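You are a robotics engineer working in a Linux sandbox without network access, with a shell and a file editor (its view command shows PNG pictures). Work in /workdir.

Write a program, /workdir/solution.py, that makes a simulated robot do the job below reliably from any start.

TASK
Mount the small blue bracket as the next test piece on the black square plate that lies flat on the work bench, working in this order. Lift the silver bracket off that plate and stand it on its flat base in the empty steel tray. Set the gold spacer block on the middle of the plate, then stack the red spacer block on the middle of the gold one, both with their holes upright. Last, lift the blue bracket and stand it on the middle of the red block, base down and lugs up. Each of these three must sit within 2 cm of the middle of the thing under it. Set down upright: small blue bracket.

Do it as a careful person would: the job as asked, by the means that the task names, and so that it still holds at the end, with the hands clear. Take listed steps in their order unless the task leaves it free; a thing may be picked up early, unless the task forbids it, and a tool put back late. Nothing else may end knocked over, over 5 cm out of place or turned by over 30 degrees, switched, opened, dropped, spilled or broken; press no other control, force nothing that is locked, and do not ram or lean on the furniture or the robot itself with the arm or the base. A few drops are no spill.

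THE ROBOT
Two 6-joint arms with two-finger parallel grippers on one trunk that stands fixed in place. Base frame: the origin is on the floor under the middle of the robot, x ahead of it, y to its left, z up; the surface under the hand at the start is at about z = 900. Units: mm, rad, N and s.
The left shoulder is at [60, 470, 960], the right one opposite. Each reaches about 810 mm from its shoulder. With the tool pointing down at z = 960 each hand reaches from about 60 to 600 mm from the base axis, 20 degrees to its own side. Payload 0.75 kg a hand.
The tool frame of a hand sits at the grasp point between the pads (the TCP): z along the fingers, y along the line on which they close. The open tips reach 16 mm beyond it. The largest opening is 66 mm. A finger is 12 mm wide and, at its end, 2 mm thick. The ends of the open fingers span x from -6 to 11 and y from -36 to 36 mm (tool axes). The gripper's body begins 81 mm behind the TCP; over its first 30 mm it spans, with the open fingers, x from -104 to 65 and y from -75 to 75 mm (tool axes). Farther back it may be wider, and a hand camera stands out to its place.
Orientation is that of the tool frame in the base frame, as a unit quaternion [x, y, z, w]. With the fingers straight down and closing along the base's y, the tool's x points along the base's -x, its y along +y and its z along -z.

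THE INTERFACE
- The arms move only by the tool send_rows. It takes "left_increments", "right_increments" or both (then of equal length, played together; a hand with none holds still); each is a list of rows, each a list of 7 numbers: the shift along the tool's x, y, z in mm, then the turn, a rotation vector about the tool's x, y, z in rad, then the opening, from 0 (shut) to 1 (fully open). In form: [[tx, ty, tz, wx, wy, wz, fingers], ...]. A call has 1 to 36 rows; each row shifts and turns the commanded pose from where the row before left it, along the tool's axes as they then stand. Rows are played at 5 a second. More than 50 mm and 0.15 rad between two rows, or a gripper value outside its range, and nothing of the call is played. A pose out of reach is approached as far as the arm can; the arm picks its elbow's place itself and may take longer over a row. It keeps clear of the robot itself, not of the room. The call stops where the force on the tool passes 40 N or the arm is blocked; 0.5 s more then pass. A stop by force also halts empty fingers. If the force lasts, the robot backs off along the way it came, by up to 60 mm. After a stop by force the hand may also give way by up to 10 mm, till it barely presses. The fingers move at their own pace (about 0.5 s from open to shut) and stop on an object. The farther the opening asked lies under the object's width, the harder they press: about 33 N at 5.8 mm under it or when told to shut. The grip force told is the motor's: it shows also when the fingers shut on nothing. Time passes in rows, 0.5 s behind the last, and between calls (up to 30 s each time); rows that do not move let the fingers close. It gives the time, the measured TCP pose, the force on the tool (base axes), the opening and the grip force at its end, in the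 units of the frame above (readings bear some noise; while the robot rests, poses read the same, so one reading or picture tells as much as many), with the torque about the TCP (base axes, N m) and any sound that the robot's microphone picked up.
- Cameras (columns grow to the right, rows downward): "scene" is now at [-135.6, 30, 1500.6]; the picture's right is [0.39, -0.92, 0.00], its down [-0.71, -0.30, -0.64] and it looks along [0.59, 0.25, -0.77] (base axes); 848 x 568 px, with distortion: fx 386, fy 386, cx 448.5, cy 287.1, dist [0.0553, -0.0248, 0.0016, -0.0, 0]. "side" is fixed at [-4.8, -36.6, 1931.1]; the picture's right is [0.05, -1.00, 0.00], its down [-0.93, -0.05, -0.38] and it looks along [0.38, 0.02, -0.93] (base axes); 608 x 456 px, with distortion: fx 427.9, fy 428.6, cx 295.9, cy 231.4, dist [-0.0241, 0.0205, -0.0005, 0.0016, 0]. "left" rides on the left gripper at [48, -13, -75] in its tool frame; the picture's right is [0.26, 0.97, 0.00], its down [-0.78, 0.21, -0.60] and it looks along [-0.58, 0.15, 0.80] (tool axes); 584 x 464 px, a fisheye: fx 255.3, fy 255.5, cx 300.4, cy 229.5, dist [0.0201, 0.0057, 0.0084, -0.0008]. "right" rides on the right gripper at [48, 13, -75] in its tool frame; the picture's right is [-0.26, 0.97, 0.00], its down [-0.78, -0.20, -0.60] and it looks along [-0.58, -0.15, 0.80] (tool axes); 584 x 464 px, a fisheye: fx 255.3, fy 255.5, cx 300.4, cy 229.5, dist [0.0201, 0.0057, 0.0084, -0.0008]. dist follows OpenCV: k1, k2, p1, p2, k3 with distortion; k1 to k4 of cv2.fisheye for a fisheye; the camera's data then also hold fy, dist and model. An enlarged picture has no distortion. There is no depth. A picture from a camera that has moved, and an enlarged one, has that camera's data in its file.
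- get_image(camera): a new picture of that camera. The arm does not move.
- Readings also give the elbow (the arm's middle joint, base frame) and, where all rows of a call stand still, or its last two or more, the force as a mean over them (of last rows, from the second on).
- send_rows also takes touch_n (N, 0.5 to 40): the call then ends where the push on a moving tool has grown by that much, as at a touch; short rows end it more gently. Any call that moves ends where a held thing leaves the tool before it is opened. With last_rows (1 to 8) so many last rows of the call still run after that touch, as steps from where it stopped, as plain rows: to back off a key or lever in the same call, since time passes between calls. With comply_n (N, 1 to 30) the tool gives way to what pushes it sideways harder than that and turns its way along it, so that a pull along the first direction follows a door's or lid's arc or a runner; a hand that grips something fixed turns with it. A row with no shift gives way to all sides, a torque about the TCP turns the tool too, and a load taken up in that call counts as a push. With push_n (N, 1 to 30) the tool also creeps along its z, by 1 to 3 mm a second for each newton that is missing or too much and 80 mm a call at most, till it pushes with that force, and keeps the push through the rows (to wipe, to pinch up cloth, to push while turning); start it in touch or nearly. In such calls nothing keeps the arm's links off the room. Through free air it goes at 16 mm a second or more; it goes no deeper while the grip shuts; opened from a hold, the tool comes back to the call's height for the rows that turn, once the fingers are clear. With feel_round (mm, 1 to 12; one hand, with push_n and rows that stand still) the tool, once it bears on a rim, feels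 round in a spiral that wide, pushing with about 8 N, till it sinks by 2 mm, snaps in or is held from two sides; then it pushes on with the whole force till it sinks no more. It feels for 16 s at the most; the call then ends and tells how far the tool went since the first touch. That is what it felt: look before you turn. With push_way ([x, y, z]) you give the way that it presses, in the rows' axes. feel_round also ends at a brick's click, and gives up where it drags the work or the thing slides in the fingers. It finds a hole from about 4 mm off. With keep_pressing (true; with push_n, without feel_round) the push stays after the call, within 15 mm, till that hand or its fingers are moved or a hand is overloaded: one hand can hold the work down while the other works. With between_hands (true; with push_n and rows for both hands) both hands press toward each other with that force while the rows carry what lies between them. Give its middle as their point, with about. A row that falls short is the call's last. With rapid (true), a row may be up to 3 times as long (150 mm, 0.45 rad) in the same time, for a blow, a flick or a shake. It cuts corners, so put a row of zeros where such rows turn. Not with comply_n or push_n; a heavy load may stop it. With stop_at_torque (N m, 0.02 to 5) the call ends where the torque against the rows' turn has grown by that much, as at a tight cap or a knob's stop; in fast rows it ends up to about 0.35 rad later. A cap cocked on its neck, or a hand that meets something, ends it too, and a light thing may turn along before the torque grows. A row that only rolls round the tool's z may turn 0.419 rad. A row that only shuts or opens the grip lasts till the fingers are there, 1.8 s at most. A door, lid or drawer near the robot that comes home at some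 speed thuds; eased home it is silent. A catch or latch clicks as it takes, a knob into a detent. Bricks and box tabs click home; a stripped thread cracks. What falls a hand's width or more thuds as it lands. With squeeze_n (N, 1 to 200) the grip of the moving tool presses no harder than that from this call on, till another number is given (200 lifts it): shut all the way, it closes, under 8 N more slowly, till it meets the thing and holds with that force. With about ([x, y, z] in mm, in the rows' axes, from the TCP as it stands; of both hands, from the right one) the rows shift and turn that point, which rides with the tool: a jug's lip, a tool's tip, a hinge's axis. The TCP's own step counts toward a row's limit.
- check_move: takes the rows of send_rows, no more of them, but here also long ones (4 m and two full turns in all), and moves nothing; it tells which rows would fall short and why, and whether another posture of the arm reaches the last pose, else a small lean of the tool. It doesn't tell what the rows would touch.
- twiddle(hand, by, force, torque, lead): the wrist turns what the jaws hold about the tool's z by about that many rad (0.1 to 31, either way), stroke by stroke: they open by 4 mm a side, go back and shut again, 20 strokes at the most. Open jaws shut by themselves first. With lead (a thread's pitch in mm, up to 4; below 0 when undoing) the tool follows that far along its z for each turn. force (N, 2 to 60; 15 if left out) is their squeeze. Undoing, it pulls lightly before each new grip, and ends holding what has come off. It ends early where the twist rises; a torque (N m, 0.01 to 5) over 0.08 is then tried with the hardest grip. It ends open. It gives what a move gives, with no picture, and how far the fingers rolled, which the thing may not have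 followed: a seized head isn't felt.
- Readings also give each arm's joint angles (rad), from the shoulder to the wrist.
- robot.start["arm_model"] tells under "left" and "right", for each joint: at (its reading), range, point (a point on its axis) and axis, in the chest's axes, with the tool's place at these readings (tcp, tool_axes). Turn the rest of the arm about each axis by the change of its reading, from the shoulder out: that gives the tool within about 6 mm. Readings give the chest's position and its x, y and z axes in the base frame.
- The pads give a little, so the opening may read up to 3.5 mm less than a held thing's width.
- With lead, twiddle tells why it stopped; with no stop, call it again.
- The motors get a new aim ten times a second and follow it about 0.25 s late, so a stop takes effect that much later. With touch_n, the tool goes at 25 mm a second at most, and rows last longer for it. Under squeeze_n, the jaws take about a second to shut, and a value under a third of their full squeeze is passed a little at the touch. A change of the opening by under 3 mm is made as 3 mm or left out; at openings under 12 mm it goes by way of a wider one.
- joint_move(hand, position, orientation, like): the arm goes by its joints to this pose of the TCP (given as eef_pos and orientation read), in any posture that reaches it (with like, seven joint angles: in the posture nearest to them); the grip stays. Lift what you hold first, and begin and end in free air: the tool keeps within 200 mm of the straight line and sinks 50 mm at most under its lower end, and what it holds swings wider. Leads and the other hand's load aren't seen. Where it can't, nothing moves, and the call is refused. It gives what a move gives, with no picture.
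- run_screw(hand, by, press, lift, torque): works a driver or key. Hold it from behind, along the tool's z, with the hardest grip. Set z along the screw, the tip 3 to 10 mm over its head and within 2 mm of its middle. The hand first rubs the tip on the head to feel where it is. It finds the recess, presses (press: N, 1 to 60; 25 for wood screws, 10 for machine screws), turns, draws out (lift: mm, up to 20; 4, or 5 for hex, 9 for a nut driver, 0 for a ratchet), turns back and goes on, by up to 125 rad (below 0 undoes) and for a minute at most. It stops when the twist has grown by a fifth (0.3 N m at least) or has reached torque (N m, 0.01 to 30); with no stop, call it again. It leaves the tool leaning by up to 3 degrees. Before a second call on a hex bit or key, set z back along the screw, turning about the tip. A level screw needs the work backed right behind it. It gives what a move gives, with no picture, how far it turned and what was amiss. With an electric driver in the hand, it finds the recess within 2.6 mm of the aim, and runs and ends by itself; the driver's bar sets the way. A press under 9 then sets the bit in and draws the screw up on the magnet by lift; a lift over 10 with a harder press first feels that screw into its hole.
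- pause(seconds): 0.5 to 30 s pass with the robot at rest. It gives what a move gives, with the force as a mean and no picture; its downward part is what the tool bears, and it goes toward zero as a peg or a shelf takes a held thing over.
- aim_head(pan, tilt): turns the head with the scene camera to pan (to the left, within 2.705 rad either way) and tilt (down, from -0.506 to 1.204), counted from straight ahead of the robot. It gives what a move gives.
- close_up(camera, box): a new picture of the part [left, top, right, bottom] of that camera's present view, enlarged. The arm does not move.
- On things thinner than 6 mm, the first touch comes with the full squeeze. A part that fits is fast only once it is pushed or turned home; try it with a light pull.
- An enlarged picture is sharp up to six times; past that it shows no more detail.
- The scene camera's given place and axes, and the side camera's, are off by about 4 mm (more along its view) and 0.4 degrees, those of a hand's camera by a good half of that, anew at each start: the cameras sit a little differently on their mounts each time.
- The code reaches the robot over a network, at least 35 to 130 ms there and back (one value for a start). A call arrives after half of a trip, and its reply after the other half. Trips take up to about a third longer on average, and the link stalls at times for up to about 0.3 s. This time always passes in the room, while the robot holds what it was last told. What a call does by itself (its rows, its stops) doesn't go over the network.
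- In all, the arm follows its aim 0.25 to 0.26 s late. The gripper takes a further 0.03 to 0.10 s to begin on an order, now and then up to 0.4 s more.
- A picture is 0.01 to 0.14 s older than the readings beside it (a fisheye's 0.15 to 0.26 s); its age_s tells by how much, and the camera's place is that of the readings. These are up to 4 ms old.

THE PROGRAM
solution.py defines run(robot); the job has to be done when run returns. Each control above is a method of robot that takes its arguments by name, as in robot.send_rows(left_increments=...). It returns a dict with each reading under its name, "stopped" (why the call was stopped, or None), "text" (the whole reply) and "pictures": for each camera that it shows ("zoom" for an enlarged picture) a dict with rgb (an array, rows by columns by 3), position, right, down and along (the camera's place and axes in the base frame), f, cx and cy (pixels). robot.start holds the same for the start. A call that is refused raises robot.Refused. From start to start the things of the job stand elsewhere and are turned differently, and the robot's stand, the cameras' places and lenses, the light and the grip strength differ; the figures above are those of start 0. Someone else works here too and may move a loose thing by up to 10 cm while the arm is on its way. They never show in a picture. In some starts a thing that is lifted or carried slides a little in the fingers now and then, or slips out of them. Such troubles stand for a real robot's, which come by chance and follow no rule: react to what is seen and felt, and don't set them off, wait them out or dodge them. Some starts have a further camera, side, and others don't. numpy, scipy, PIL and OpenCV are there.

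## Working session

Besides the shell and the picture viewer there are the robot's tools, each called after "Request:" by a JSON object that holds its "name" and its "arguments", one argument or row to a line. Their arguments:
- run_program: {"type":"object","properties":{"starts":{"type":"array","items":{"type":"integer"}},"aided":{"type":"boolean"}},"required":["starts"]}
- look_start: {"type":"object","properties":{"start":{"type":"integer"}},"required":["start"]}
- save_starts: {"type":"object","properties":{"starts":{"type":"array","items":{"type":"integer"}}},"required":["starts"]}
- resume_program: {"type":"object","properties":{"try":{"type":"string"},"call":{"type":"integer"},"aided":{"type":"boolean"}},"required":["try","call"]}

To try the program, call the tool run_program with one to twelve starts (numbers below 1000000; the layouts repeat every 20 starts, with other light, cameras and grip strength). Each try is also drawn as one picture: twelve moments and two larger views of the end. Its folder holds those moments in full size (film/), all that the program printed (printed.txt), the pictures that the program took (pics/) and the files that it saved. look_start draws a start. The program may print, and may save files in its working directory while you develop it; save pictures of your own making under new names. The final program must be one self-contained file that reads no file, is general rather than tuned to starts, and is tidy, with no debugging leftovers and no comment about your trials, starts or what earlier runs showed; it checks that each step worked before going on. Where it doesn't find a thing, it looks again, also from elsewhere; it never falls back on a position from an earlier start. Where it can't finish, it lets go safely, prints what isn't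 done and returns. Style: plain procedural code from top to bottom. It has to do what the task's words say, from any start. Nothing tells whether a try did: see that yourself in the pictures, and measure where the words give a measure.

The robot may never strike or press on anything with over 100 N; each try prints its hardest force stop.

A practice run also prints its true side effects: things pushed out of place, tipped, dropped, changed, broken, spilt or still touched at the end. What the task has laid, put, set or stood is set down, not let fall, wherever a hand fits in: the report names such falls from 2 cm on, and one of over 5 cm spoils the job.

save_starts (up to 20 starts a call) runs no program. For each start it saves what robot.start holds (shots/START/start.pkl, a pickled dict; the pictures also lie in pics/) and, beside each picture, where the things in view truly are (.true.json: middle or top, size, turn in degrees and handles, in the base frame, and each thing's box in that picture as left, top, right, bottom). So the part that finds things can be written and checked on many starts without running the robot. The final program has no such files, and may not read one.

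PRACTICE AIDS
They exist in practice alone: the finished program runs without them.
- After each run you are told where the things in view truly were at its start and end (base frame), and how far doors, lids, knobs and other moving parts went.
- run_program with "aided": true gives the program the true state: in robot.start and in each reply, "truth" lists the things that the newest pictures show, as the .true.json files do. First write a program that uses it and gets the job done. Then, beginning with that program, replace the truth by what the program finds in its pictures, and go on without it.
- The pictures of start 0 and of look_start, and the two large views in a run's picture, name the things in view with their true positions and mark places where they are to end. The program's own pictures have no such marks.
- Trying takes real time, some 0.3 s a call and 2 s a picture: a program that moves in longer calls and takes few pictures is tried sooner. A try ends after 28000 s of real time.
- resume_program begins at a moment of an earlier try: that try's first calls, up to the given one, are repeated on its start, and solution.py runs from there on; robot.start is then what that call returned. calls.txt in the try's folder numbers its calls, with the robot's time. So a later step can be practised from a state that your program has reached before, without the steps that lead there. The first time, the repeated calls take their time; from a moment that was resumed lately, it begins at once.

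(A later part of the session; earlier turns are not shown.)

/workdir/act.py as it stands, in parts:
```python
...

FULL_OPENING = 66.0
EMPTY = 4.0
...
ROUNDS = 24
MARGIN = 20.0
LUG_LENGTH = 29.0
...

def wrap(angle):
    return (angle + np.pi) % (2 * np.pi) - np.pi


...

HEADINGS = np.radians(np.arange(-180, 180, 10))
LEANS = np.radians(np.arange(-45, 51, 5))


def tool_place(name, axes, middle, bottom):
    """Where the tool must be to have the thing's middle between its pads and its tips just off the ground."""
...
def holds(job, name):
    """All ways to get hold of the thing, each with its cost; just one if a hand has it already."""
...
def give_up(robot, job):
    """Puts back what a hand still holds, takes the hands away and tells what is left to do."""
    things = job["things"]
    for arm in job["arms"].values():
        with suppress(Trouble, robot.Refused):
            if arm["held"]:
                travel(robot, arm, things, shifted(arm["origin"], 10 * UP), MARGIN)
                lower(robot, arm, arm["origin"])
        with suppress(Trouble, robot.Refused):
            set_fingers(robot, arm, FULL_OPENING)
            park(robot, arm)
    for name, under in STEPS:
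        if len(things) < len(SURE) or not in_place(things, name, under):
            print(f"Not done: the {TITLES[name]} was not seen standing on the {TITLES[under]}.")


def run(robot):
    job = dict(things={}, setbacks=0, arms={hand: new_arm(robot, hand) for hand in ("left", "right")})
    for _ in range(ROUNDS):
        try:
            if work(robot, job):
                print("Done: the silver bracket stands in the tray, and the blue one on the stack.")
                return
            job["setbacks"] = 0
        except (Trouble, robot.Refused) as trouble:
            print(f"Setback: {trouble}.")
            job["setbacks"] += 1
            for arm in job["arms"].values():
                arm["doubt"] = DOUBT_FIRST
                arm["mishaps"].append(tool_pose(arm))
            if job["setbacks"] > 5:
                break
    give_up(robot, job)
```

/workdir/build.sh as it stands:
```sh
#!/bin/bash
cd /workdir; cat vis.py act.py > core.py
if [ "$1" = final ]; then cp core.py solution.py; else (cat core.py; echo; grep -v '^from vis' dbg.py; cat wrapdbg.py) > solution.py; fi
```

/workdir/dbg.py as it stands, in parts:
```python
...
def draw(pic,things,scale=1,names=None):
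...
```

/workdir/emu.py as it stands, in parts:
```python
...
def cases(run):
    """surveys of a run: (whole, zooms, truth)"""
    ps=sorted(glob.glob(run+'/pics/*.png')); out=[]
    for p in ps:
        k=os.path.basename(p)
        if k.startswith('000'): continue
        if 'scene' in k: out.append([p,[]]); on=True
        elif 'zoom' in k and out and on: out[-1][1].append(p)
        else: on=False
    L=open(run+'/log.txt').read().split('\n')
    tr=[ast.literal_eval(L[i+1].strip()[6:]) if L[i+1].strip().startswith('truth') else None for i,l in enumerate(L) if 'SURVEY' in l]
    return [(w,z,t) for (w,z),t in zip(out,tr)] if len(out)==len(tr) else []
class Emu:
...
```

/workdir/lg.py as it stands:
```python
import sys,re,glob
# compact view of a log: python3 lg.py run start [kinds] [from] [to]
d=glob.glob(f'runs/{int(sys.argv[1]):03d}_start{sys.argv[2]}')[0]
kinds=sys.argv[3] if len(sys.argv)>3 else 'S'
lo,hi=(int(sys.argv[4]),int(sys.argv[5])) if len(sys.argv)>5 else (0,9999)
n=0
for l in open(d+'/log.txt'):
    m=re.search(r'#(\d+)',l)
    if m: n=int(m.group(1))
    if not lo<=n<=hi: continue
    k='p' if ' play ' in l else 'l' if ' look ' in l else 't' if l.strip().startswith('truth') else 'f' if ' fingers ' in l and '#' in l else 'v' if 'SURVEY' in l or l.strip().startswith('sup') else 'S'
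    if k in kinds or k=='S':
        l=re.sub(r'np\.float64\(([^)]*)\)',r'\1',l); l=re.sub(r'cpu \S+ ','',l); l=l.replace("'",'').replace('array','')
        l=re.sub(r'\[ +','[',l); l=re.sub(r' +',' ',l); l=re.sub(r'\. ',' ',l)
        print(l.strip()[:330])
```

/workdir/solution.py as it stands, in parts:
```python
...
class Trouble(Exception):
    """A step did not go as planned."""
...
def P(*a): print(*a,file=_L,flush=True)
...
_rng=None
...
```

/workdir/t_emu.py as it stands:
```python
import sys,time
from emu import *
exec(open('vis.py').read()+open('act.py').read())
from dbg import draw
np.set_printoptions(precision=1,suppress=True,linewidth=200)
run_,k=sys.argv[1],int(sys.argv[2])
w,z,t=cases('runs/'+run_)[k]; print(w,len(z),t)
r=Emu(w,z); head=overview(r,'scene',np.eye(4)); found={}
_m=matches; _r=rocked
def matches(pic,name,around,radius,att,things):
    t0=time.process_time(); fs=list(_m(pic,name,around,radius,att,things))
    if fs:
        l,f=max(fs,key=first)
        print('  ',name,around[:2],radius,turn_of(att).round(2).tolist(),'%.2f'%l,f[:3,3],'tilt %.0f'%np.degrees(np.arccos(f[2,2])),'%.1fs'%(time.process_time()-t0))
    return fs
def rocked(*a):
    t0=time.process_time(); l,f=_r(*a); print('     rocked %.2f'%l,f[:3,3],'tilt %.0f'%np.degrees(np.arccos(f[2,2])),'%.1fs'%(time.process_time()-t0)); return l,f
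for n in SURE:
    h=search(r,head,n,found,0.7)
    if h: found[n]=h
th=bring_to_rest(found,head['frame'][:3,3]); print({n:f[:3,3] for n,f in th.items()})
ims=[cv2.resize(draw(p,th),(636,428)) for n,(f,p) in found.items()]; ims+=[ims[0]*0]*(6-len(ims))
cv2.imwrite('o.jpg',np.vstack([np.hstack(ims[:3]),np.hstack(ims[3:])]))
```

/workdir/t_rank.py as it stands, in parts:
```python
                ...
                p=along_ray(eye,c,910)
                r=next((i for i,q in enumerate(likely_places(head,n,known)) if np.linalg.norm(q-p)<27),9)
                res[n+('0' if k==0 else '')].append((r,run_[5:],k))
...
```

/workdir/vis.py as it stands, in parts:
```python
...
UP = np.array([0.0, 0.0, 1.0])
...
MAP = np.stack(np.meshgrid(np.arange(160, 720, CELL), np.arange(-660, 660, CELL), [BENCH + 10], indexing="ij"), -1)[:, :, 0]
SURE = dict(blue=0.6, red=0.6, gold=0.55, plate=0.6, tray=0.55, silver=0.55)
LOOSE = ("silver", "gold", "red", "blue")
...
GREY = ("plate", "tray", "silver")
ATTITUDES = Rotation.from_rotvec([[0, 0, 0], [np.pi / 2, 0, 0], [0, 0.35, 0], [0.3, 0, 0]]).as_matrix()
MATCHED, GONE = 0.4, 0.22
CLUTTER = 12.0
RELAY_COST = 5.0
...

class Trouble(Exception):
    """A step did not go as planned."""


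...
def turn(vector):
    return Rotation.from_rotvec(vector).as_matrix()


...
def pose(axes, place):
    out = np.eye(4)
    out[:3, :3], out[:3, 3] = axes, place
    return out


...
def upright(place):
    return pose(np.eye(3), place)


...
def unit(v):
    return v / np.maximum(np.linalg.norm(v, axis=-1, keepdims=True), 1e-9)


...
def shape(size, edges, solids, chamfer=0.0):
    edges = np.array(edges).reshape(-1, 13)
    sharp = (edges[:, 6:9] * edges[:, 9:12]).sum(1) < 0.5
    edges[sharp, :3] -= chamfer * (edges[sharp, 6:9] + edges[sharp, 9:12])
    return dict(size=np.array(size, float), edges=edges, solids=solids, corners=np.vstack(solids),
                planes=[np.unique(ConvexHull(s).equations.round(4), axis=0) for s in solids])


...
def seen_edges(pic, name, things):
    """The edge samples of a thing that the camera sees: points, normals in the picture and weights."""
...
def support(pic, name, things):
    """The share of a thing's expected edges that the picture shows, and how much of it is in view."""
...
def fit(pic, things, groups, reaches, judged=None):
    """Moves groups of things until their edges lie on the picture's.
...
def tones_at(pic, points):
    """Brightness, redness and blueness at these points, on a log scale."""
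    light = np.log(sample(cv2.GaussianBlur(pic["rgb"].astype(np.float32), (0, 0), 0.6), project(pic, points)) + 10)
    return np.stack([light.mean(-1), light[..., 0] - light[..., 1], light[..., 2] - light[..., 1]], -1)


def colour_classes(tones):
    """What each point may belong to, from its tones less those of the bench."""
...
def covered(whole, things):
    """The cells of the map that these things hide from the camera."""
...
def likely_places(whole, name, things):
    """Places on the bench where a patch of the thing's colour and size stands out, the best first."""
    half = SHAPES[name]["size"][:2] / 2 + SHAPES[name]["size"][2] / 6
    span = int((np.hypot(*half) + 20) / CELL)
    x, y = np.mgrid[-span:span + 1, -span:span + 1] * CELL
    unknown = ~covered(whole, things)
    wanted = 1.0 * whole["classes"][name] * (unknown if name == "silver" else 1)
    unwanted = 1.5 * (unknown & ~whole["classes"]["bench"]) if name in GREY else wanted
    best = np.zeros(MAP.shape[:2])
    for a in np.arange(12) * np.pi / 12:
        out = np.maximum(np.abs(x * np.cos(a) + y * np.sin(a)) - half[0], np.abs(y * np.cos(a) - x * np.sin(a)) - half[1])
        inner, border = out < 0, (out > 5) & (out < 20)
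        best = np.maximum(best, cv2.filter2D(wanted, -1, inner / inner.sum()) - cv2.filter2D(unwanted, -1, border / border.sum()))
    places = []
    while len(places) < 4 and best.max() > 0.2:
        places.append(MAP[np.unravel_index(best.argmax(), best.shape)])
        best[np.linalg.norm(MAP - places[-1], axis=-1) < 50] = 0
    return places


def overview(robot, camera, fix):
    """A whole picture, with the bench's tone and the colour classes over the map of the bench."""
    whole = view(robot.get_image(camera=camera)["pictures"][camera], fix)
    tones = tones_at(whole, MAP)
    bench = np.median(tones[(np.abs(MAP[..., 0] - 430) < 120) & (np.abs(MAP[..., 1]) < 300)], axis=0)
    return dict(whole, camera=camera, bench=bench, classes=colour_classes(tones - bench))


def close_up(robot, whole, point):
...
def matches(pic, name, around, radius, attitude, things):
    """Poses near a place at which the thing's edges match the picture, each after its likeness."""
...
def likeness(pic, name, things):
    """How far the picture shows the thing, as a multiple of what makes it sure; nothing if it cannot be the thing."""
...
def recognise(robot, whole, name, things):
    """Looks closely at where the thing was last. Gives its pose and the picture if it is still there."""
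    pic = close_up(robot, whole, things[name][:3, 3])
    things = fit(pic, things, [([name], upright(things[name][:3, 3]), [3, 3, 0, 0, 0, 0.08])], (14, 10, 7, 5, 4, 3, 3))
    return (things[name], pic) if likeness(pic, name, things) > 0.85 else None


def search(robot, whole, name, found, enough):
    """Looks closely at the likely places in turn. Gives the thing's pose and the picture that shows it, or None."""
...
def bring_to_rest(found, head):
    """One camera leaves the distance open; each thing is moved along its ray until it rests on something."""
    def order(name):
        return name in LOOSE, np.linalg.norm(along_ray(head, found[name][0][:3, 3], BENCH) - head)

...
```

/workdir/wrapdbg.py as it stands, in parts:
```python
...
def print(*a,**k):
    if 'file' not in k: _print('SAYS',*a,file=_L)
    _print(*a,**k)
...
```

```bash
cd /workdir; python3 lg.py 18 30 Sv 50 150 | cut -c1-260; sed -i 's/found,0.7)/found,0.85)/' t_emu.py; python3 t_emu.py 018_start30 2 | grep -v silver
```

```text
sup {blue: 0.72, red: 0.84, gold: 0.78, tray: 0.63, silver: 0.65} dz {blue: 0, red: 0, gold: 0, tray: 0, silver: 0}
sup {blue: 0.72, red: 0.84, gold: 0.78, tray: 0.63, silver: 0.65} dz {blue: 0, red: 0, gold: 0, tray: 0, silver: 0}
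sup {blue: 0.72, red: 0.84, gold: 0.78, tray: 0.63, silver: 0.65} dz {blue: 0, red: 0, gold: 0, tray: 0, silver: 0}
#79 t71 SURVEY {plate: ([418, -115, 903], 0, 0), tray: ([429, -316, 911], 18, 0), gold: ([282, -176, 912], -1, 0), red: ([319, 26, 912], 32, 0), blue: ([408, 138, 919], 0, 0), silver: ([432, -315, 923], 19, 0)} missing [plate]
SAYS Setback: not found: black plate.
sup {blue: 0.72, red: 0.84, gold: 0.78, tray: 0.63, silver: 0.64} dz {blue: 0, red: 0, gold: 0, tray: 0, silver: 0}
sup {blue: 0.72, red: 0.84, gold: 0.78, tray: 0.63, silver: 0.64} dz {blue: 0, red: 0, gold: 0, tray: 0, silver: 0}
sup {blue: 0.72, red: 0.84, gold: 0.78, tray: 0.63, silver: 0.64} dz {blue: 0, red: 0, gold: 0, tray: 0, silver: 0}
#107 t89 SURVEY {plate: ([418, -115, 903], 0, 0), tray: ([429, -316, 911], 18, 0), gold: ([282, -176, 912], -1, 0), red: ([319, 26, 912], 32, 0), blue: ([408, 138, 919], 0, 0), silver: ([433, -315, 923], 19, 0)} missing [plate]
SAYS Setback: not found: black plate.
sup {blue: 0.73, red: 0.84, gold: 0.78, plate: 0.96, tray: 0.57, silver: 0.64} dz {blue: 0, red: 1, gold: -3, plate: 2, tray: -7, silver: -4}
#116 t90 SURVEY {plate: ([408, -47, 903], 0, 0), tray: ([427, -317, 911], 18, 0), gold: ([282, -176, 913], -1, 0), red: ([319, 26, 913], 32, 0), blue: ([408, 138, 919], 0, 0), silver: ([433, -315, 923], 19, 0)} missing []
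PLAN gold->plate {hand: right, width: 40.0, opening: 66.0, cost: 0.5, under: plate, spot: ([408.3, -47 , 905 ]), heading: 0.9} pick [282.5 -175.8 925.3 88.5 15 -0 ]
sup {blue: 0.72, red: 0.85, gold: 0.77, plate: 0.96, tray: 0.56, silver: 0.65} dz {blue: 0, red: 0, gold: 0, plate: 0, tray: 0, silver: 0}
#149 t126 SURVEY {plate: ([408, -47, 903], 0, 0), tray: ([427, -317, 911], 18, 0), gold: ([408, -45, 918], -39, 0), red: ([319, 26, 912], 32, 0), blue: ([408, 138, 919], 0, 0), silver: ([433, -315, 923], 19, 0)} missing []
PLAN red->gold {hand: right, width: 40.0, opening: 66.0, cost: 0.6, under: gold, spot: ([408.3, -45.5, 930 ]), heading: 0.9} pick [319.4 25.8 925.8 32.6 20 0 ]
runs/018_start30/pics/061_scene.png 10 [('plain ', [435.0, -321.0, 923.0], -160.0, 0), ('spacer', [285.0, -182.0, 912.0], 88.0, 0), ('black ', [410.0, -52.0, 902.0], -90.0, 0), ('spacer', [321.0, 21.0, 912.0], 122.0, 0), ('small ', [408.0, 133.0, 919.0], 0.0, 0), ('steel ', [432.0, -323.0, 911.0], 19.0, 0)]
   blue [400. 136.] 25 [0.0, 0.0, 0.0] 1.20 [407.3 137.9 919.4] tilt 0 0.2s
   red [324.  24.] 25 [0.0, 0.0, 0.0] 1.40 [318.9  25.8 913.1] tilt 0 0.2s
   gold [ 288. -180.] 25 [0.0, 0.0, 0.0] 1.44 [ 283.9 -177.1  910.3] tilt 0 0.2s
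   plate [400. -48.] 25 [0.0, 0.0, 0.0] 1.62 [407.4 -46.8 903.5] tilt 0 0.1s
   tray [ 432. -320.] 25 [0.0, 0.0, 0.0] 1.37 [ 435.  -320.4  903.8] tilt 1 0.2s
     rocked 0.72 [380.8 -74.5 914.6] tilt 98 0.2s
```

View /workdir/o.jpg

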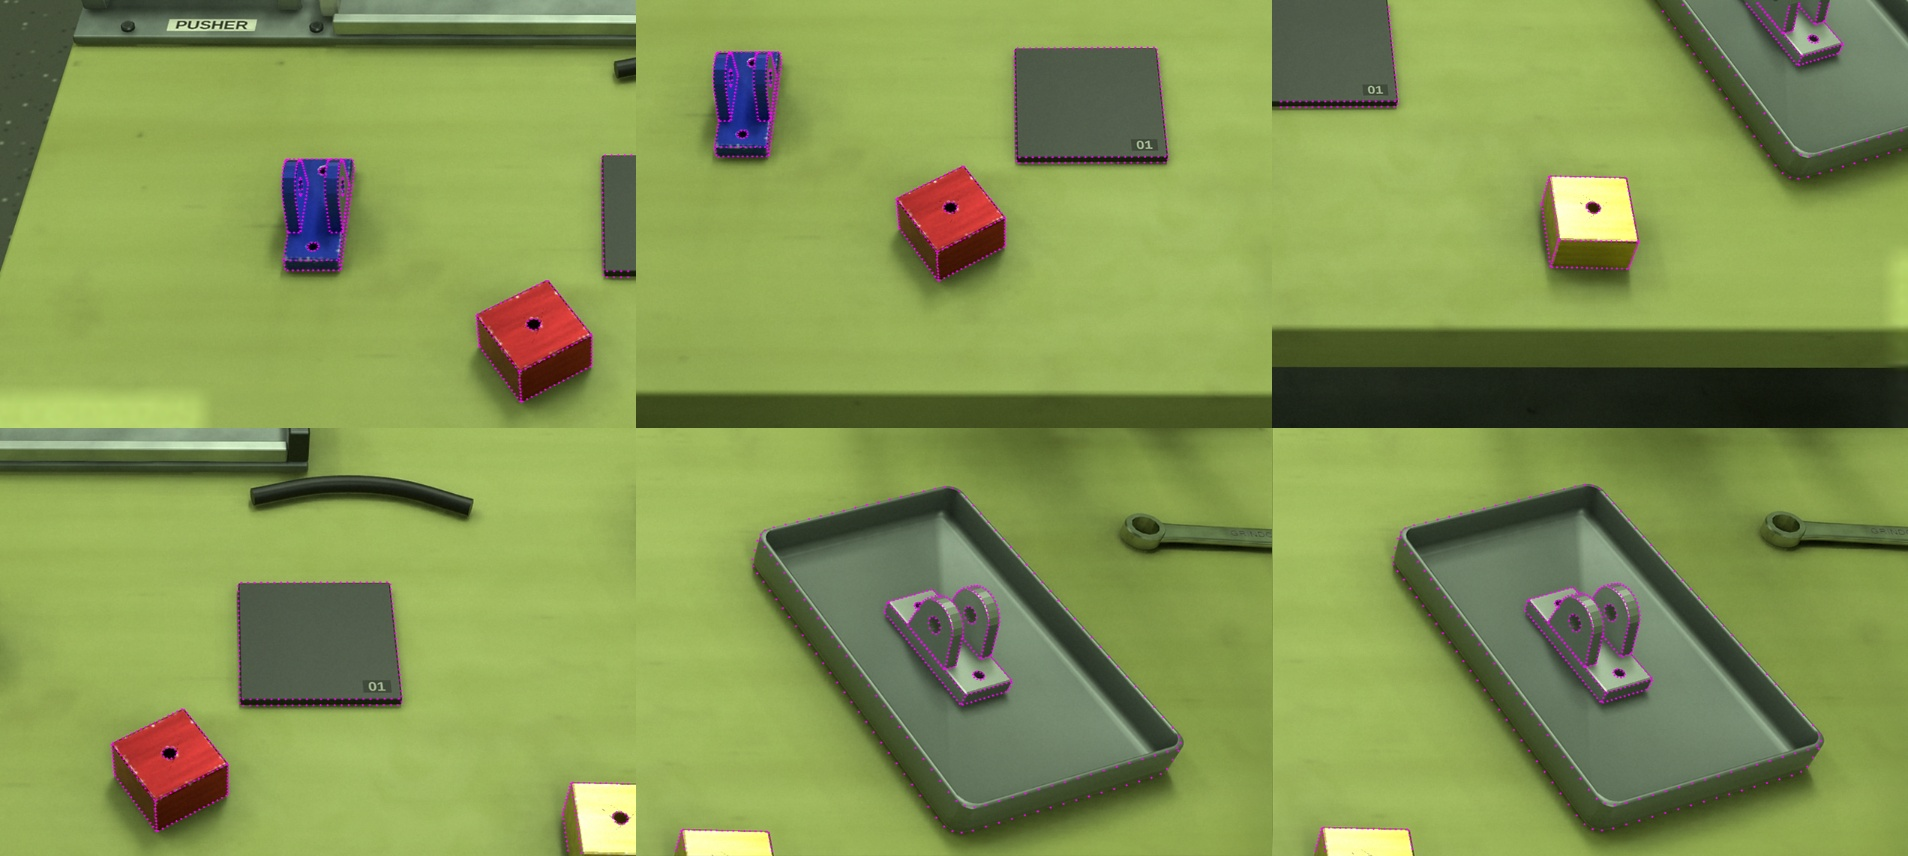

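```bash
cd /workdir; sed -i "s/for i,q in enumerate(likely_places(head,n,known))/for i,q in enumerate(likely_places(head,n,{m:f for m,f in th.items() if m!=n}))/" t_rank.py; python3 t_rank.py > o1.txt & sleep 3; python3 - <<'E'
s=open('vis.py').read()
old=s[s.index('    unknown = ~covered(whole, things)'):s.index('    best = np.zeros(MAP.shape[:2])')]
s=s.replace(old,'''    rivals = {n: frame for n, frame in things.items() if name == "silver" or name in GREY and n not in LOOSE}
    wanted = 1.0 * whole["classes"][name] * ~covered(whole, rivals)
    unwanted = 1.5 * ~(whole["classes"]["bench"] | covered(whole, things)) if name in GREY else wanted
''')
s=s.replace("CLUTTER = 12.0","CLUTTER = 4.0")
open('vis.py','w').write(s)
s=open('act.py').read()
s=s.replace("MARGIN = 20.0","MARGIN = 30.0")
open('act.py','w').write(s)
E
python3 t_rank.py; wait; echo before; cut -c1-150 o1.txt
```

```text
gold [(0, 163), (1, 8), (9, 1)] [(9, '007_start1', 4)]
gold0 [(0, 44), (1, 3)] []
plate [(0, 279), (1, 11)] []
plate0 [(0, 47)] []
silver [(0, 10), (1, 2), (2, 1), (9, 1)] [(9, '018_start33', 4)]
tray [(0, 290)] []
tray0 [(0, 47)] []
before
gold [(0, 163), (1, 8), (9, 1)] [(9, '007_start1', 4)]
gold0 [(0, 44), (1, 3)] []
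plate [(0, 36), (1, 22), (2, 89), (3, 28), (9, 115)] [(9, '007_start1', 1), (9, '007_start1', 2), (9, '007_start2', 1), (9, '007_start2', 2), (9, '007
plate0 [(0, 31), (1, 16)] []
silver [(0, 10), (1, 2), (2, 1), (9, 1)] [(9, '018_start33', 4)]
tray [(0, 290)] []
tray0 [(0, 47)] []
```

```bash
cd /workdir; cat > t_loo.py <<'E'
import sys,time,collections
from emu import *
exec(open('vis.py').read()+open('act.py').read())
part=int(sys.argv[1]); np.set_printoptions(precision=0,suppress=True,linewidth=200); cnt=0
rng=np.random.default_rng(part)
for run_ in sorted(glob.glob('runs/01[12678]*'))[part::2]:
    cs=cases(run_); L=[l for l in open(run_+'/log.txt') if 'SURVEY' in l]
    for k,(w,z,t) in enumerate(cs):
        if "missing []" not in L[k] or len(z)<6: continue
        d=ast.literal_eval(L[k][L[k].index('{'):L[k].index('}')+1])
        if len(d)<6 or any(v[2] for v in d.values()): continue
        if rng.random()<.45 and '018_start33' not in run_: continue
        th={n:pose(turn(np.radians(v[1])*UP),v[0]) for n,v in d.items()}
        r=Emu(w,z); head=overview(r,'scene',np.eye(4)); found={n:h for n in th if (h:=recognise(r,head,n,th))}
        if len(found)<6: print(run_,k,'not recognised',set(th)-set(found)); continue
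        for n in SURE:
            f={m:v for m,v in found.items() if m!=n}; h=search(r,head,n,f,0.85); cnt+=1
            if not h: print(run_,k,n,'missing',flush=True); continue
            e=bring_to_rest({**f,n:h},head['frame'][:3,3])[n]-th[n]
            if np.linalg.norm(e[:3,3])>4: print(run_,k,n,e[:3,3],flush=True)
print('count',cnt)
E
(python3 t_loo.py 0 > o0.txt 2>&1 & python3 t_loo.py 1 > o1.txt 2>&1; wait); cat o0.txt o1.txt
```

```text
runs/011_start15 4 plate [-4. -0. -0.]
runs/011_start15 5 plate [-4. -0. -0.]
runs/011_start18 0 not recognised {'tray'}
runs/011_start18 1 not recognised {'tray'}
runs/011_start18 2 not recognised {'tray'}
runs/011_start18 3 not recognised {'tray'}
runs/011_start18 4 not recognised {'tray'}
runs/016_start9 8 red [-4. -0.  3.]
runs/018_start33 2 not recognised {'silver'}
runs/018_start33 4 not recognised {'silver'}
runs/018_start35 2 not recognised {'silver'}
count 282
runs/012_start29 5 red missing
count 276
```

```bash
cd /workdir; cat > t_one.py <<'E'
import sys
from emu import *
exec(open('vis.py').read()+open('act.py').read())
from dbg import draw
np.set_printoptions(precision=1,suppress=True,linewidth=200); ims=[]
for run_,k,n in (('runs/011_start18',0,'tray'),('runs/012_start29',5,'red')):
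    w,z,t=cases(run_)[k]; L=[l for l in open(run_+'/log.txt') if 'SURVEY' in l]
    d=ast.literal_eval(L[k][L[k].index('{'):L[k].index('}')+1]); th={n:pose(turn(np.radians(v[1])*UP),v[0]) for n,v in d.items()}
    r=Emu(w,z); head=overview(r,'scene',np.eye(4)); pic=close_up(r,head,th[n][:3,3])
    t2=fit(pic, th, [([n], upright(th[n][:3, 3]), [3, 3, 0, 0, 0, 0.08])], (14, 10, 7, 5, 4, 3, 3))
    p=seen_edges(pic,n,t2)[0]; m=t2[n][:3,3]
    i,o=(colour_classes(tones_at(pic,p+by*unit(p-m))-pic['bench']) for by in(-2.5,12))
    print(n,support(pic,n,t2),i[n].mean(),o['bench'].mean(),likeness(pic,n,t2),pic['bench'])
    if n=='red':
        f={m:v for m,v in th.items() if m!=n}; a=f['blue'][:3,3]-31.5*UP
        for l,fr in matches(pic,n,a,12.5,ATTITUDES[0],f): print(round(l,2),fr[:3,3]-m,support(pic,n,{**f,n:fr}))
    ims.append(draw(pic,t2))
cv2.imwrite('o.jpg',np.hstack(ims))
E
python3 t_one.py; python3 lg.py 11 18 v | head -4
```

```text
tray (0.4634844837737726, 96.67110368285499) 0.7076923076923077 0.8153846153846154 0.8426990614068592 [ 5.2 -0.1 -0.6]
red (0.766083964109511, 53.84701579446249) 0.8987341772151899 0.25316455696202533 1.276806606849185 [ 5.2 -0.1 -0.6]
0.42 [ 31.5  -3.3 -27.3] (0.6685827106136883, 16.833400030029434)
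0.47 [ 26.4  -2.9 -24.2] (0.5887799385887721, 21.452923737233192)
0.7 [ 4.4 -0.4 -1. ] (0.6677590000918795, 28.31096782670346)
0.67 [ 1.8 -0.3 -2. ] (0.6384815867839342, 28.286748267407845)
0.64 [-21.4   2.7  24.3] (0.38204798008299523, 89.30059716859728)
0.67 [-22.4   2.   24.6] (0.40264638580173717, 90.09311789536619)
sup {blue: 0.71, red: 0.81, gold: 0.72, plate: 0.93, tray: 0.54, silver: 0.71} dz {blue: -2, red: -1, gold: -3, plate: -4, tray: -7, silver: -6}
#9 t3 SURVEY {tray: ([376, -187, 911], 75, 0), plate: ([420, 101, 903], 0, 0), gold: ([256, 148, 913], 29, 0), red: ([317, 285, 913], -3, 0), silver: ([420, 101, 924], 89, 0), blue: ([424, 271, 919], 0, 0)} missing []
PLAN silver->tray {hand: left, width: 28.0, opening: 54.0, cost: 6.9, under: None, spot: ([304., 12., 900.]), heading: -1.6} pick [420.2 99.4 931.7 -90.1 10 0 ]
sup {blue: 0.72, red: 0.81, gold: 0.69, plate: 0.92, tray: 0.46, silver: 0.65} dz {blue: 0, red: 0, gold: 0, plate: 0, tray: 0, silver: 0}
```

View /workdir/o.jpg

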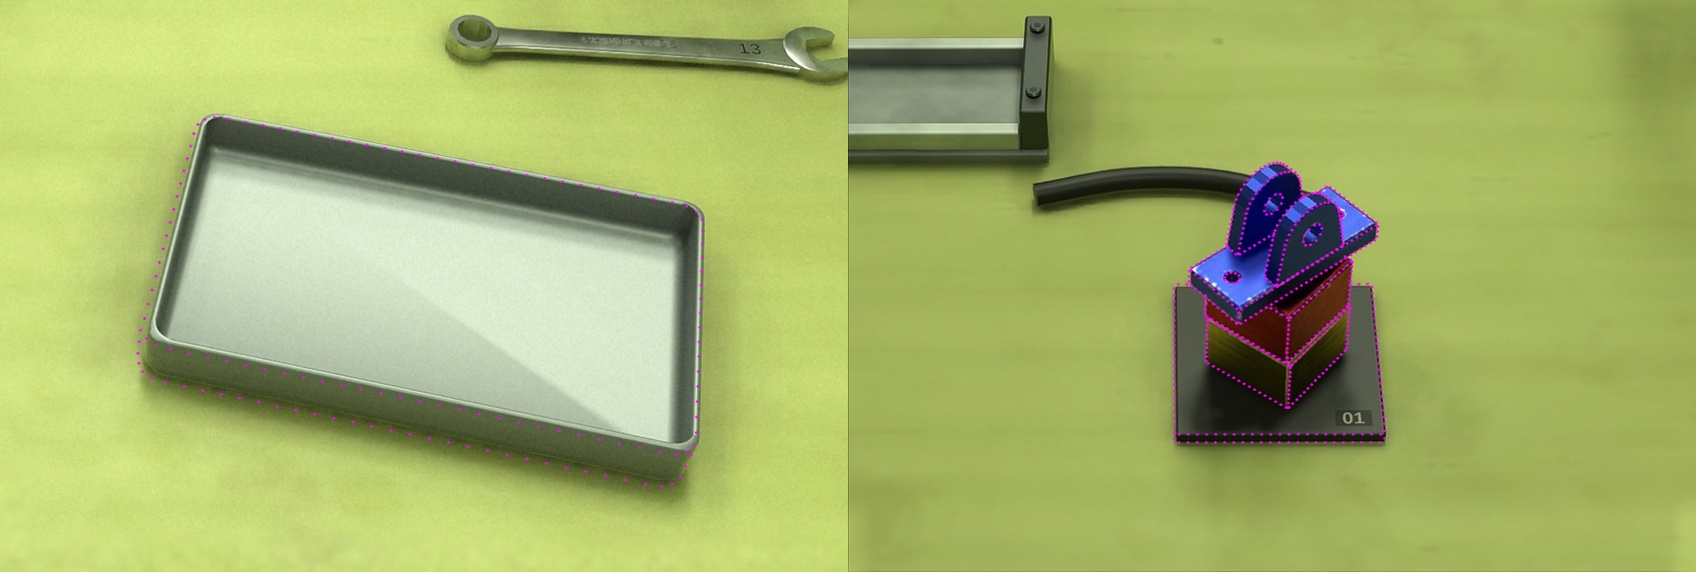

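```bash
cd /workdir; cat > harness3.py <<'E'

# ======== test harness: first set-down on each thing is off centre; in some layouts it cannot go on with blue in hand
_set_down=set_down; _confirm=confirm; _done=set(); _rng=np.random.default_rng(1)
def set_down(robot,job,way):
    u=way['under']
    if u in('plate','gold','red') and u not in _done:
        _done.add(u); a=_rng.uniform(0,7)+job['things']['plate'][1,3]; way=dict(way,spot=way['spot']+12*np.array([np.cos(a),np.sin(a),0])); P('HARNESS off',u)
    return _set_down(robot,job,way)
def confirm(robot,job,arm,focus):
    if arm['held']=='blue' and job['things']['plate'][1,3]>50: raise Trouble('harness refuses')
    return _confirm(robot,job,arm,focus)
E
./build.sh; cat harness3.py >> solution.py
```

```text
(no output)
```

Request:
{"name": "run_program", "arguments": {
  "starts": [36,37,38,39],
  "aided": true
}}

```text
start 36: the program ran to its end; ended at 273 s after 287 calls; force stops 0; side effects: none; picture: runs/019_start36/film.png
truly, at the start (base frame, mm): plain bracket middle [420.0, -55.0, 924.0], turned -90.0 degrees; parts tray top [405.0, -276.0, 903.0], turned 102.0 degrees; spacer block middle [299.0, -91.0, 912.0], turned 151.0 degrees; black test plate middle [420.0, -55.0, 902.0], turned -90.0 degrees; spacer block middle [354.0, 114.0, 912.0], turned 122.0 degrees; small blue bracket middle [357.0, 183.0, 919.0], turned 0.0 degrees; steel parts tray middle [405.0, -276.0, 911.0], turned 102.0 degrees; hose offcut middle [515.0, -15.0, 905.0], turned -90.0 degrees; pusher middle [575.0, 163.0, 921.0], slid to 0.0 (shut 0.0, open 112.0); spanner middle [522.0, -465.0, 904.0], turned -93.0 degrees; lift platen middle [685.0, -409.0, 1181.0], slid to 100.0 (shut 0.0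, open 100.0)
truly, at the end (base frame, mm): plain bracket middle [408.0, -277.0, 923.0], turned -149.0 degrees; parts tray top [405.0, -276.0, 903.0], turned 102.0 degrees; spacer block middle [422.0, -53.0, 917.0], turned 130.0 degrees; black test plate middle [421.0, -54.0, 902.0], turned -90.0 degrees; spacer block middle [421.0, -52.0, 942.0], turned 130.0 degrees; small blue bracket middle [423.0, -53.0, 974.0], turned -61.0 degrees; spanner middle [522.0, -465.0, 904.0], turned -93.0 degrees; steel parts tray middle [405.0, -276.0, 911.0], turned 102.0 degrees; hex key middle [512.0, -625.0, 902.0], turned -87.0 degrees; lift platen middle [685.0, -409.0, 1181.0], slid to 100.0 (shut 0.0, open 100.0); air start button middle [666.0, -498.0, 938.0], slid to -0.0 (shut 0.0, open 3.0); air vent button middle [666.0, -538.0, 938.0], slid to -0.0 (shut 0.0, open 3.0)
truly, parts that move: pusher slides from 0 (shut) to 112 (open) mm: 0 at the start, 0 to 0 on the way, 0 at the end; lift platen slides from 0 (shut) to 100 (open) mm: 100 at the start, 100 to 100 on the way, 100 at the end; air start button slides from 0 (shut) to 3 (open) mm: -0 at the start, -0 to -0 on the way, -0 at the end; air vent button slides from 0 (shut) to 3 (open) mm: -0 at the start, -0 to -0 on the way, -0 at the end; clamp jaw slides from 0 (shut) to 58 (open) mm: 0 at the start, 0 to 0 on the way, 0 at the end
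Setback: the right arm stopped in row 4 (right hand): the held thing left the tool.
Setback: the left arm stopped in row 6 (left hand): the held thing left the tool.
Setback: the left arm stopped in row 8 (left hand): the held thing left the tool.
Done: the silver bracket stands in the tray, and the blue one on the stack.

start 37: the program ran to its end; ended at 253 s after 258 calls; force stops 0; side effects: none; picture: runs/019_start37/film.png
truly, at the start (base frame, mm): plain bracket middle [415.0, 40.0, 924.0], turned -90.0 degrees; parts tray top [432.0, -200.0, 903.0], turned 3.0 degrees; spacer block middle [314.0, 23.0, 912.0], turned 35.0 degrees; black test plate middle [415.0, 40.0, 902.0], turned -90.0 degrees; spacer block middle [342.0, 173.0, 912.0], turned -152.0 degrees; small blue bracket middle [338.0, 117.0, 919.0], turned 0.0 degrees; steel parts tray middle [432.0, -200.0, 911.0], turned 3.0 degrees; hose offcut middle [510.0, 80.0, 905.0], turned -90.0 degrees; pusher middle [625.0, 213.0, 921.0], slid to 0.0 (shut 0.0, open 112.0); spanner middle [517.0, -370.0, 904.0], turned -93.0 degrees
truly, at the end (base frame, mm): plain bracket middle [432.0, -199.0, 923.0], turned -140.0 degrees; parts tray top [432.0, -200.0, 903.0], turned 3.0 degrees; spacer block middle [419.0, 37.0, 917.0], turned 40.0 degrees; black test plate middle [416.0, 38.0, 902.0], turned -90.0 degrees; spacer block middle [420.0, 36.0, 942.0], turned -140.0 degrees; small blue bracket middle [421.0, 36.0, 974.0], turned -49.0 degrees; hex key middle [507.0, -530.0, 902.0], turned -87.0 degrees; spanner middle [517.0, -370.0, 904.0], turned -93.0 degrees; steel parts tray middle [432.0, -200.0, 911.0], turned 3.0 degrees
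truly, parts that move: pusher slides from 0 (shut) to 112 (open) mm: 0 at the start, 0 to 0 on the way, 0 at the end; clamp jaw slides from 0 (shut) to 58 (open) mm: 0 at the start, 0 to 0 on the way, 0 at the end; air start button slides from 0 (shut) to 3 (open) mm: -0 at the start, -0 to -0 on the way, -0 at the end; lift platen slides from 0 (shut) to 100 (open) mm: 100 at the start, 100 to 100 on the way, 100 at the end; air vent button slides from 0 (shut) to 3 (open) mm: -0 at the start, -0 to -0 on the way, -0 at the end
Setback: the left arm stopped in row 5 (left hand): the held thing left the tool.
Setback: the left arm stopped in row 5 (left hand): the held thing left the tool.
Done: the silver bracket stands in the tray, and the blue one on the stack.

start 38: the program ran to its end; ended at 266 s after 279 calls; force stops 0; side effects: none; picture: runs/019_start38/film.png
truly, at the start (base frame, mm): plain bracket middle [420.0, 101.0, 924.0], turned -90.0 degrees; parts tray top [378.0, -189.0, 903.0], turned -105.0 degrees; spacer block middle [256.0, 149.0, 912.0], turned 119.0 degrees; black test plate middle [420.0, 101.0, 902.0], turned -90.0 degrees; spacer block middle [317.0, 286.0, 912.0], turned -94.0 degrees; small blue bracket middle [423.0, 272.0, 919.0], turned 0.0 degrees; hex key middle [512.0, -469.0, 902.0], turned -87.0 degrees; hose offcut middle [515.0, 141.0, 905.0], turned -90.0 degrees; pusher middle [575.0, 213.0, 921.0], slid to 0.0 (shut 0.0, open 112.0); spanner middle [522.0, -309.0, 904.0], turned -93.0 degrees; steel parts tray middle [378.0, -189.0, 911.0], turned -105.0 degrees; lift platen middle [685.0, -359.0, 1181.0], slid to 100.0 (shut 0.0, open 100.0); air start button middle [666.0, -448.0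, 938.0], slid to -0.0 (shut 0.0, open 3.0); air vent button middle [666.0, -488.0, 938.0], slid to -0.0 (shut 0.0, open 3.0)
truly, at the end (base frame, mm): plain bracket middle [382.0, -191.0, 923.0], turned -141.0 degrees; parts tray top [378.0, -189.0, 903.0], turned -105.0 degrees; spacer block middle [428.0, 93.0, 917.0], turned 130.0 degrees; black test plate middle [423.0, 97.0, 902.0], turned -90.0 degrees; spacer block middle [428.0, 92.0, 942.0], turned -140.0 degrees; small blue bracket middle [424.0, 272.0, 919.0], turned -1.0 degrees; hex key middle [512.0, -469.0, 902.0], turned -87.0 degrees; spanner middle [522.0, -309.0, 904.0], turned -93.0 degrees; steel parts tray middle [378.0, -189.0, 911.0], turned -105.0 degrees; lift platen middle [685.0, -359.0, 1181.0], slid to 100.0 (shut 0.0, open 100.0); air start button middle [666.0, -448.0, 938.0], slid to -0.0 (shut 0.0, open 3.0); air vent button middle [666.0, -488.0, 938.0], slid to -0.0 (shut 0.0, open 3.0); pusher middle [575.0, 213.0, 921.0], slid to 0.0 (shut 0.0, open 112.0)
truly, parts that move: pusher slides from 0 (shut) to 112 (open) mm: 0 at the start, 0 to 0 on the way, 0 at the end; lift platen slides from 0 (shut) to 100 (open) mm: 100 at the start, 100 to 100 on the way, 100 at the end; air start button slides from 0 (shut) to 3 (open) mm: -0 at the start, -0 to -0 on the way, -0 at the end; air vent button slides from 0 (shut) to 3 (open) mm: -0 at the start, -0 to -0 on the way, -0 at the end; clamp jaw slides from 0 (shut) to 58 (open) mm: 0 at the start, 0 to 0 on the way, 0 at the end
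Setback: harness refuses.
Setback: harness refuses.
Setback: harness refuses.
Setback: harness refuses.
Setback: harness refuses.
Setback: harness refuses.
Not done: the blue bracket was not seen standing on the red block.

start 39: the program ran to its end; ended at 232 s after 244 calls; force stops 0; side effects: none; picture: runs/019_start39/film.png
truly, at the start (base frame, mm): plain bracket middle [420.0, 85.0, 924.0], turned -90.0 degrees; parts tray top [342.0, -160.0, 903.0], turned -85.0 degrees; spacer block middle [314.0, 23.0, 912.0], turned 157.0 degrees; black test plate middle [420.0, 85.0, 902.0], turned -90.0 degrees; spacer block middle [358.0, 238.0, 912.0], turned 135.0 degrees; small blue bracket middle [456.0, 232.0, 919.0], turned 0.0 degrees; hex key middle [512.0, -485.0, 902.0], turned -87.0 degrees; spanner middle [522.0, -325.0, 904.0], turned -93.0 degrees; hose offcut middle [515.0, 125.0, 905.0], turned -90.0 degrees; pusher middle [575.0, 163.0, 921.0], slid to 0.0 (shut 0.0, open 112.0); lift platen middle [685.0, -409.0, 1181.0], slid to 100.0 (shut 0.0, open 100.0); steel parts tray middle [342.0, -160.0, 911.0], turned -85.0 degrees; air start button middle [666.0, -498.0, 938.0], slid to -0.0 (shut 0.0, open 3.0); air vent button middle [666.0, -538.0, 938.0], slid to -0.0 (shut 0.0, open 3.0)
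truly, at the end (base frame, mm): plain bracket middle [340.0, -118.0, 923.0], turned -59.0 degrees; parts tray top [342.0, -160.0, 903.0], turned -85.0 degrees; spacer block middle [422.0, 82.0, 917.0], turned 130.0 degrees; black test plate middle [421.0, 84.0, 902.0], turned -90.0 degrees; spacer block middle [424.0, 81.0, 942.0], turned 130.0 degrees; small blue bracket middle [457.0, 231.0, 919.0], turned -1.0 degrees; hex key middle [512.0, -485.0, 902.0], turned -87.0 degrees; spanner middle [522.0, -325.0, 904.0], turned -93.0 degrees; lift platen middle [685.0, -409.0, 1181.0], slid to 100.0 (shut 0.0, open 100.0); steel parts tray middle [342.0, -160.0, 911.0], turned -85.0 degrees; air start button middle [666.0, -498.0, 938.0], slid to -0.0 (shut 0.0, open 3.0); air vent button middle [666.0, -538.0, 938.0], slid to -0.0 (shut 0.0, open 3.0)
truly, parts that move: pusher slides from 0 (shut) to 112 (open) mm: 0 at the start, 0 to 0 on the way, 0 at the end; lift platen slides from 0 (shut) to 100 (open) mm: 100 at the start, 100 to 100 on the way, 100 at the end; air start button slides from 0 (shut) to 3 (open) mm: -0 at the start, -0 to -0 on the way, -0 at the end; air vent button slides from 0 (shut) to 3 (open) mm: -0 at the start, -0 to -0 on the way, -0 at the end; clamp jaw slides from 0 (shut) to 58 (open) mm: 0 at the start, 0 to 0 on the way, 0 at the end; lift speed knob turns from 0 (shut) to 180 (open) degrees: 90 at the start, 90 to 90 on the way, 90 at the end
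Setback: harness refuses.
Setback: harness refuses.
Setback: harness refuses.
Setback: harness refuses.
Setback: harness refuses.
Setback: harness refuses.
Not done: the blue bracket was not seen standing on the red block.
```

```bash
cd /workdir; cp vis.py v/vis_old19.py; cp act.py v/act_old19.py; python3 - <<'E'
v=open('vis.py').read(); a=open('act.py').read()
head='''"""Moves the silver bracket to the tray, then stacks the gold block, the red block and the blue bracket on the plate.

The things are found by matching the edges of their known shapes in the head camera's pictures. Near a thing, the
hand's camera tells where the hand truly is and how it holds. After each move the bench is looked over again, and
the next move is chosen from what is seen. Units are mm and rad; a pose is a 4 x 4 matrix in the base frame.
"""
from contextlib import suppress

import cv2
import numpy as np
from scipy.spatial import ConvexHull
from scipy.spatial.transform import Rotation

# The job: each thing with what it is to stand on, in order.
STEPS = (("silver", "tray"), ("gold", "plate"), ("red", "gold"), ("blue", "red"))
TITLES = dict(silver="silver bracket", tray="steel tray", gold="gold block", plate="black plate",
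              red="red block", blue="blue bracket")
LOOSE = ("silver", "gold", "red", "blue")
BLOCKS = ("gold", "red")
GREY = ("plate", "tray", "silver")
ROUNDS = 24
MOST_SETBACKS = 6  # in a row

# The bench, and a map of it in square cells.
UP = np.array([0.0, 0.0, 1.0])
BENCH = 900.0
TRAY_FLOOR = 4.0
CELL = 4.0
MAP = np.dstack(np.meshgrid(np.arange(160, 720, CELL), np.arange(-660, 660, CELL), [BENCH + 10], indexing="ij"))

# Seeing. A thing's support is the share of its expected edges that a picture shows.
SURE = dict(blue=0.6, red=0.6, gold=0.55, plate=0.6, tray=0.55, silver=0.55)  # support, in the order of search
MATCHED, GONE = 0.4, 0.22  # support in a hand's picture
ATTITUDES = Rotation.from_rotvec([[0, 0, 0], [np.pi / 2, 0, 0], [0, 0.35, 0], [0.3, 0, 0]]).as_matrix()
DOUBT_FIRST, DOUBT_MOVED, DOUBT_NEAR = np.array([[12, 0.07], [7, 0.025], [2, 0.01]])  # of the hand's place and turn

# The arms.
DOWN = np.diag([-1.0, 1.0, -1.0])  # the tool's axes with the fingers straight down
HEADINGS = np.radians(np.arange(-180, 180, 10))
LEANS = np.radians(np.arange(-45, 51, 5))
REACH = 0.965  # of the stretched arm
SLACK = np.array([0.019, 0.008])  # of shoulder and elbow
SAG = np.array([4.6e-5, 2e-5])  # of shoulder and elbow, for each mm of lever
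MOST_LAG = np.array([8, 8, 8, 0.04, 0.04, 0.04])
FULL_OPENING, EMPTY = 66.0, 4.0
LUG_LENGTH = 29.0
TIP_GAP = dict(gold=7.0, red=7.0, silver=9.0, blue=9.0)  # between the fingertips and what the thing stands on
CLUTTER = 4.0  # the height that is allowed for small things on the bench
MARGIN = 30.0  # under a carried thing, which may slide down in the fingers
RELAY_COST = 5.0


'''
v=head+v[v.index('class Trouble'):]
i=a.index('FULL_OPENING = 66.0'); j=a.index('def wrap(')
a=a[:i]+a[j:]
a=a.replace('''HEADINGS = np.radians(np.arange(-180, 180, 10))
LEANS = np.radians(np.arange(-45, 51, 5))


''','')
a=a.replace('''            if job["setbacks"] > 5:''','''            if job["setbacks"] == MOST_SETBACKS:''')
a=a.replace('''            print(f"Not done: the {TITLES[name]} was not seen standing on the {TITLES[under]}.")''','''            print(f"Not done: the {TITLES[name]} was not seen in its place, the {TITLES[under]}.")''')
open('vis.py','w').write(v); open('act.py','w').write(a)
E
./build.sh final; python3 -c "
exec(open('solution.py').read()); print(MAP.shape, MAP[0,0], MAP[-1,-1])"; awk 'length>120{print FILENAME":"NR": "$0}' vis.py act.py; python3 -m pyflakes solution.py 2>&1 | head
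```

```text
(140, 330, 3) [ 160. -660.  910.] [716. 656. 910.]
vis.py:159:            for k, (sx, sy) in enumerate([(1, 1), (-1, 1), (-1, -1), (1, -1)]) for a in (k + np.arange(4) / 3) * np.pi / 2]
vis.py:381:                 plate=0.5 * ~bench + 0.5 * (grey & (bright < -0.5)), silver=(np.abs(red) < 0.15) & (blue < 0.85) & ~bench)
vis.py:404:         out = np.maximum(np.abs(x * np.cos(a) + y * np.sin(a)) - half[0], np.abs(y * np.cos(a) - x * np.sin(a)) - half[1])
vis.py:406:         best = np.maximum(best, cv2.filter2D(wanted, -1, inner / inner.sum()) - cv2.filter2D(unwanted, -1, border / border.sum()))
vis.py:485:     inside, outside = (colour_classes(tones_at(pic, points + by * unit(points - middle)) - pic["bench"]) for by in (-2.5, 12))
act.py:744:             boxes.append((np.array(middle), turn(np.radians(angle) * UP)[:2, :2], np.array(size) / 2, points[:, 2].max()))
act.py:812:     scene = dict(things, finger1=tool @ upright([0, arm["width"] / 2, 0]), finger2=tool @ upright([0, -arm["width"] / 2, 0]))
act.py:957:         best = min(best, (costs[i, j] + crowding(points, boxes, job["room"], floor), i, HEADINGS[j]), key=lambda b: b[0])
act.py:1013:         direct = {hand: [best_set_down(job, name, table, lean, opening, spot_costs[:, None]) for lean in range(len(LEANS))]
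python3.13: No module named pyflakes
```

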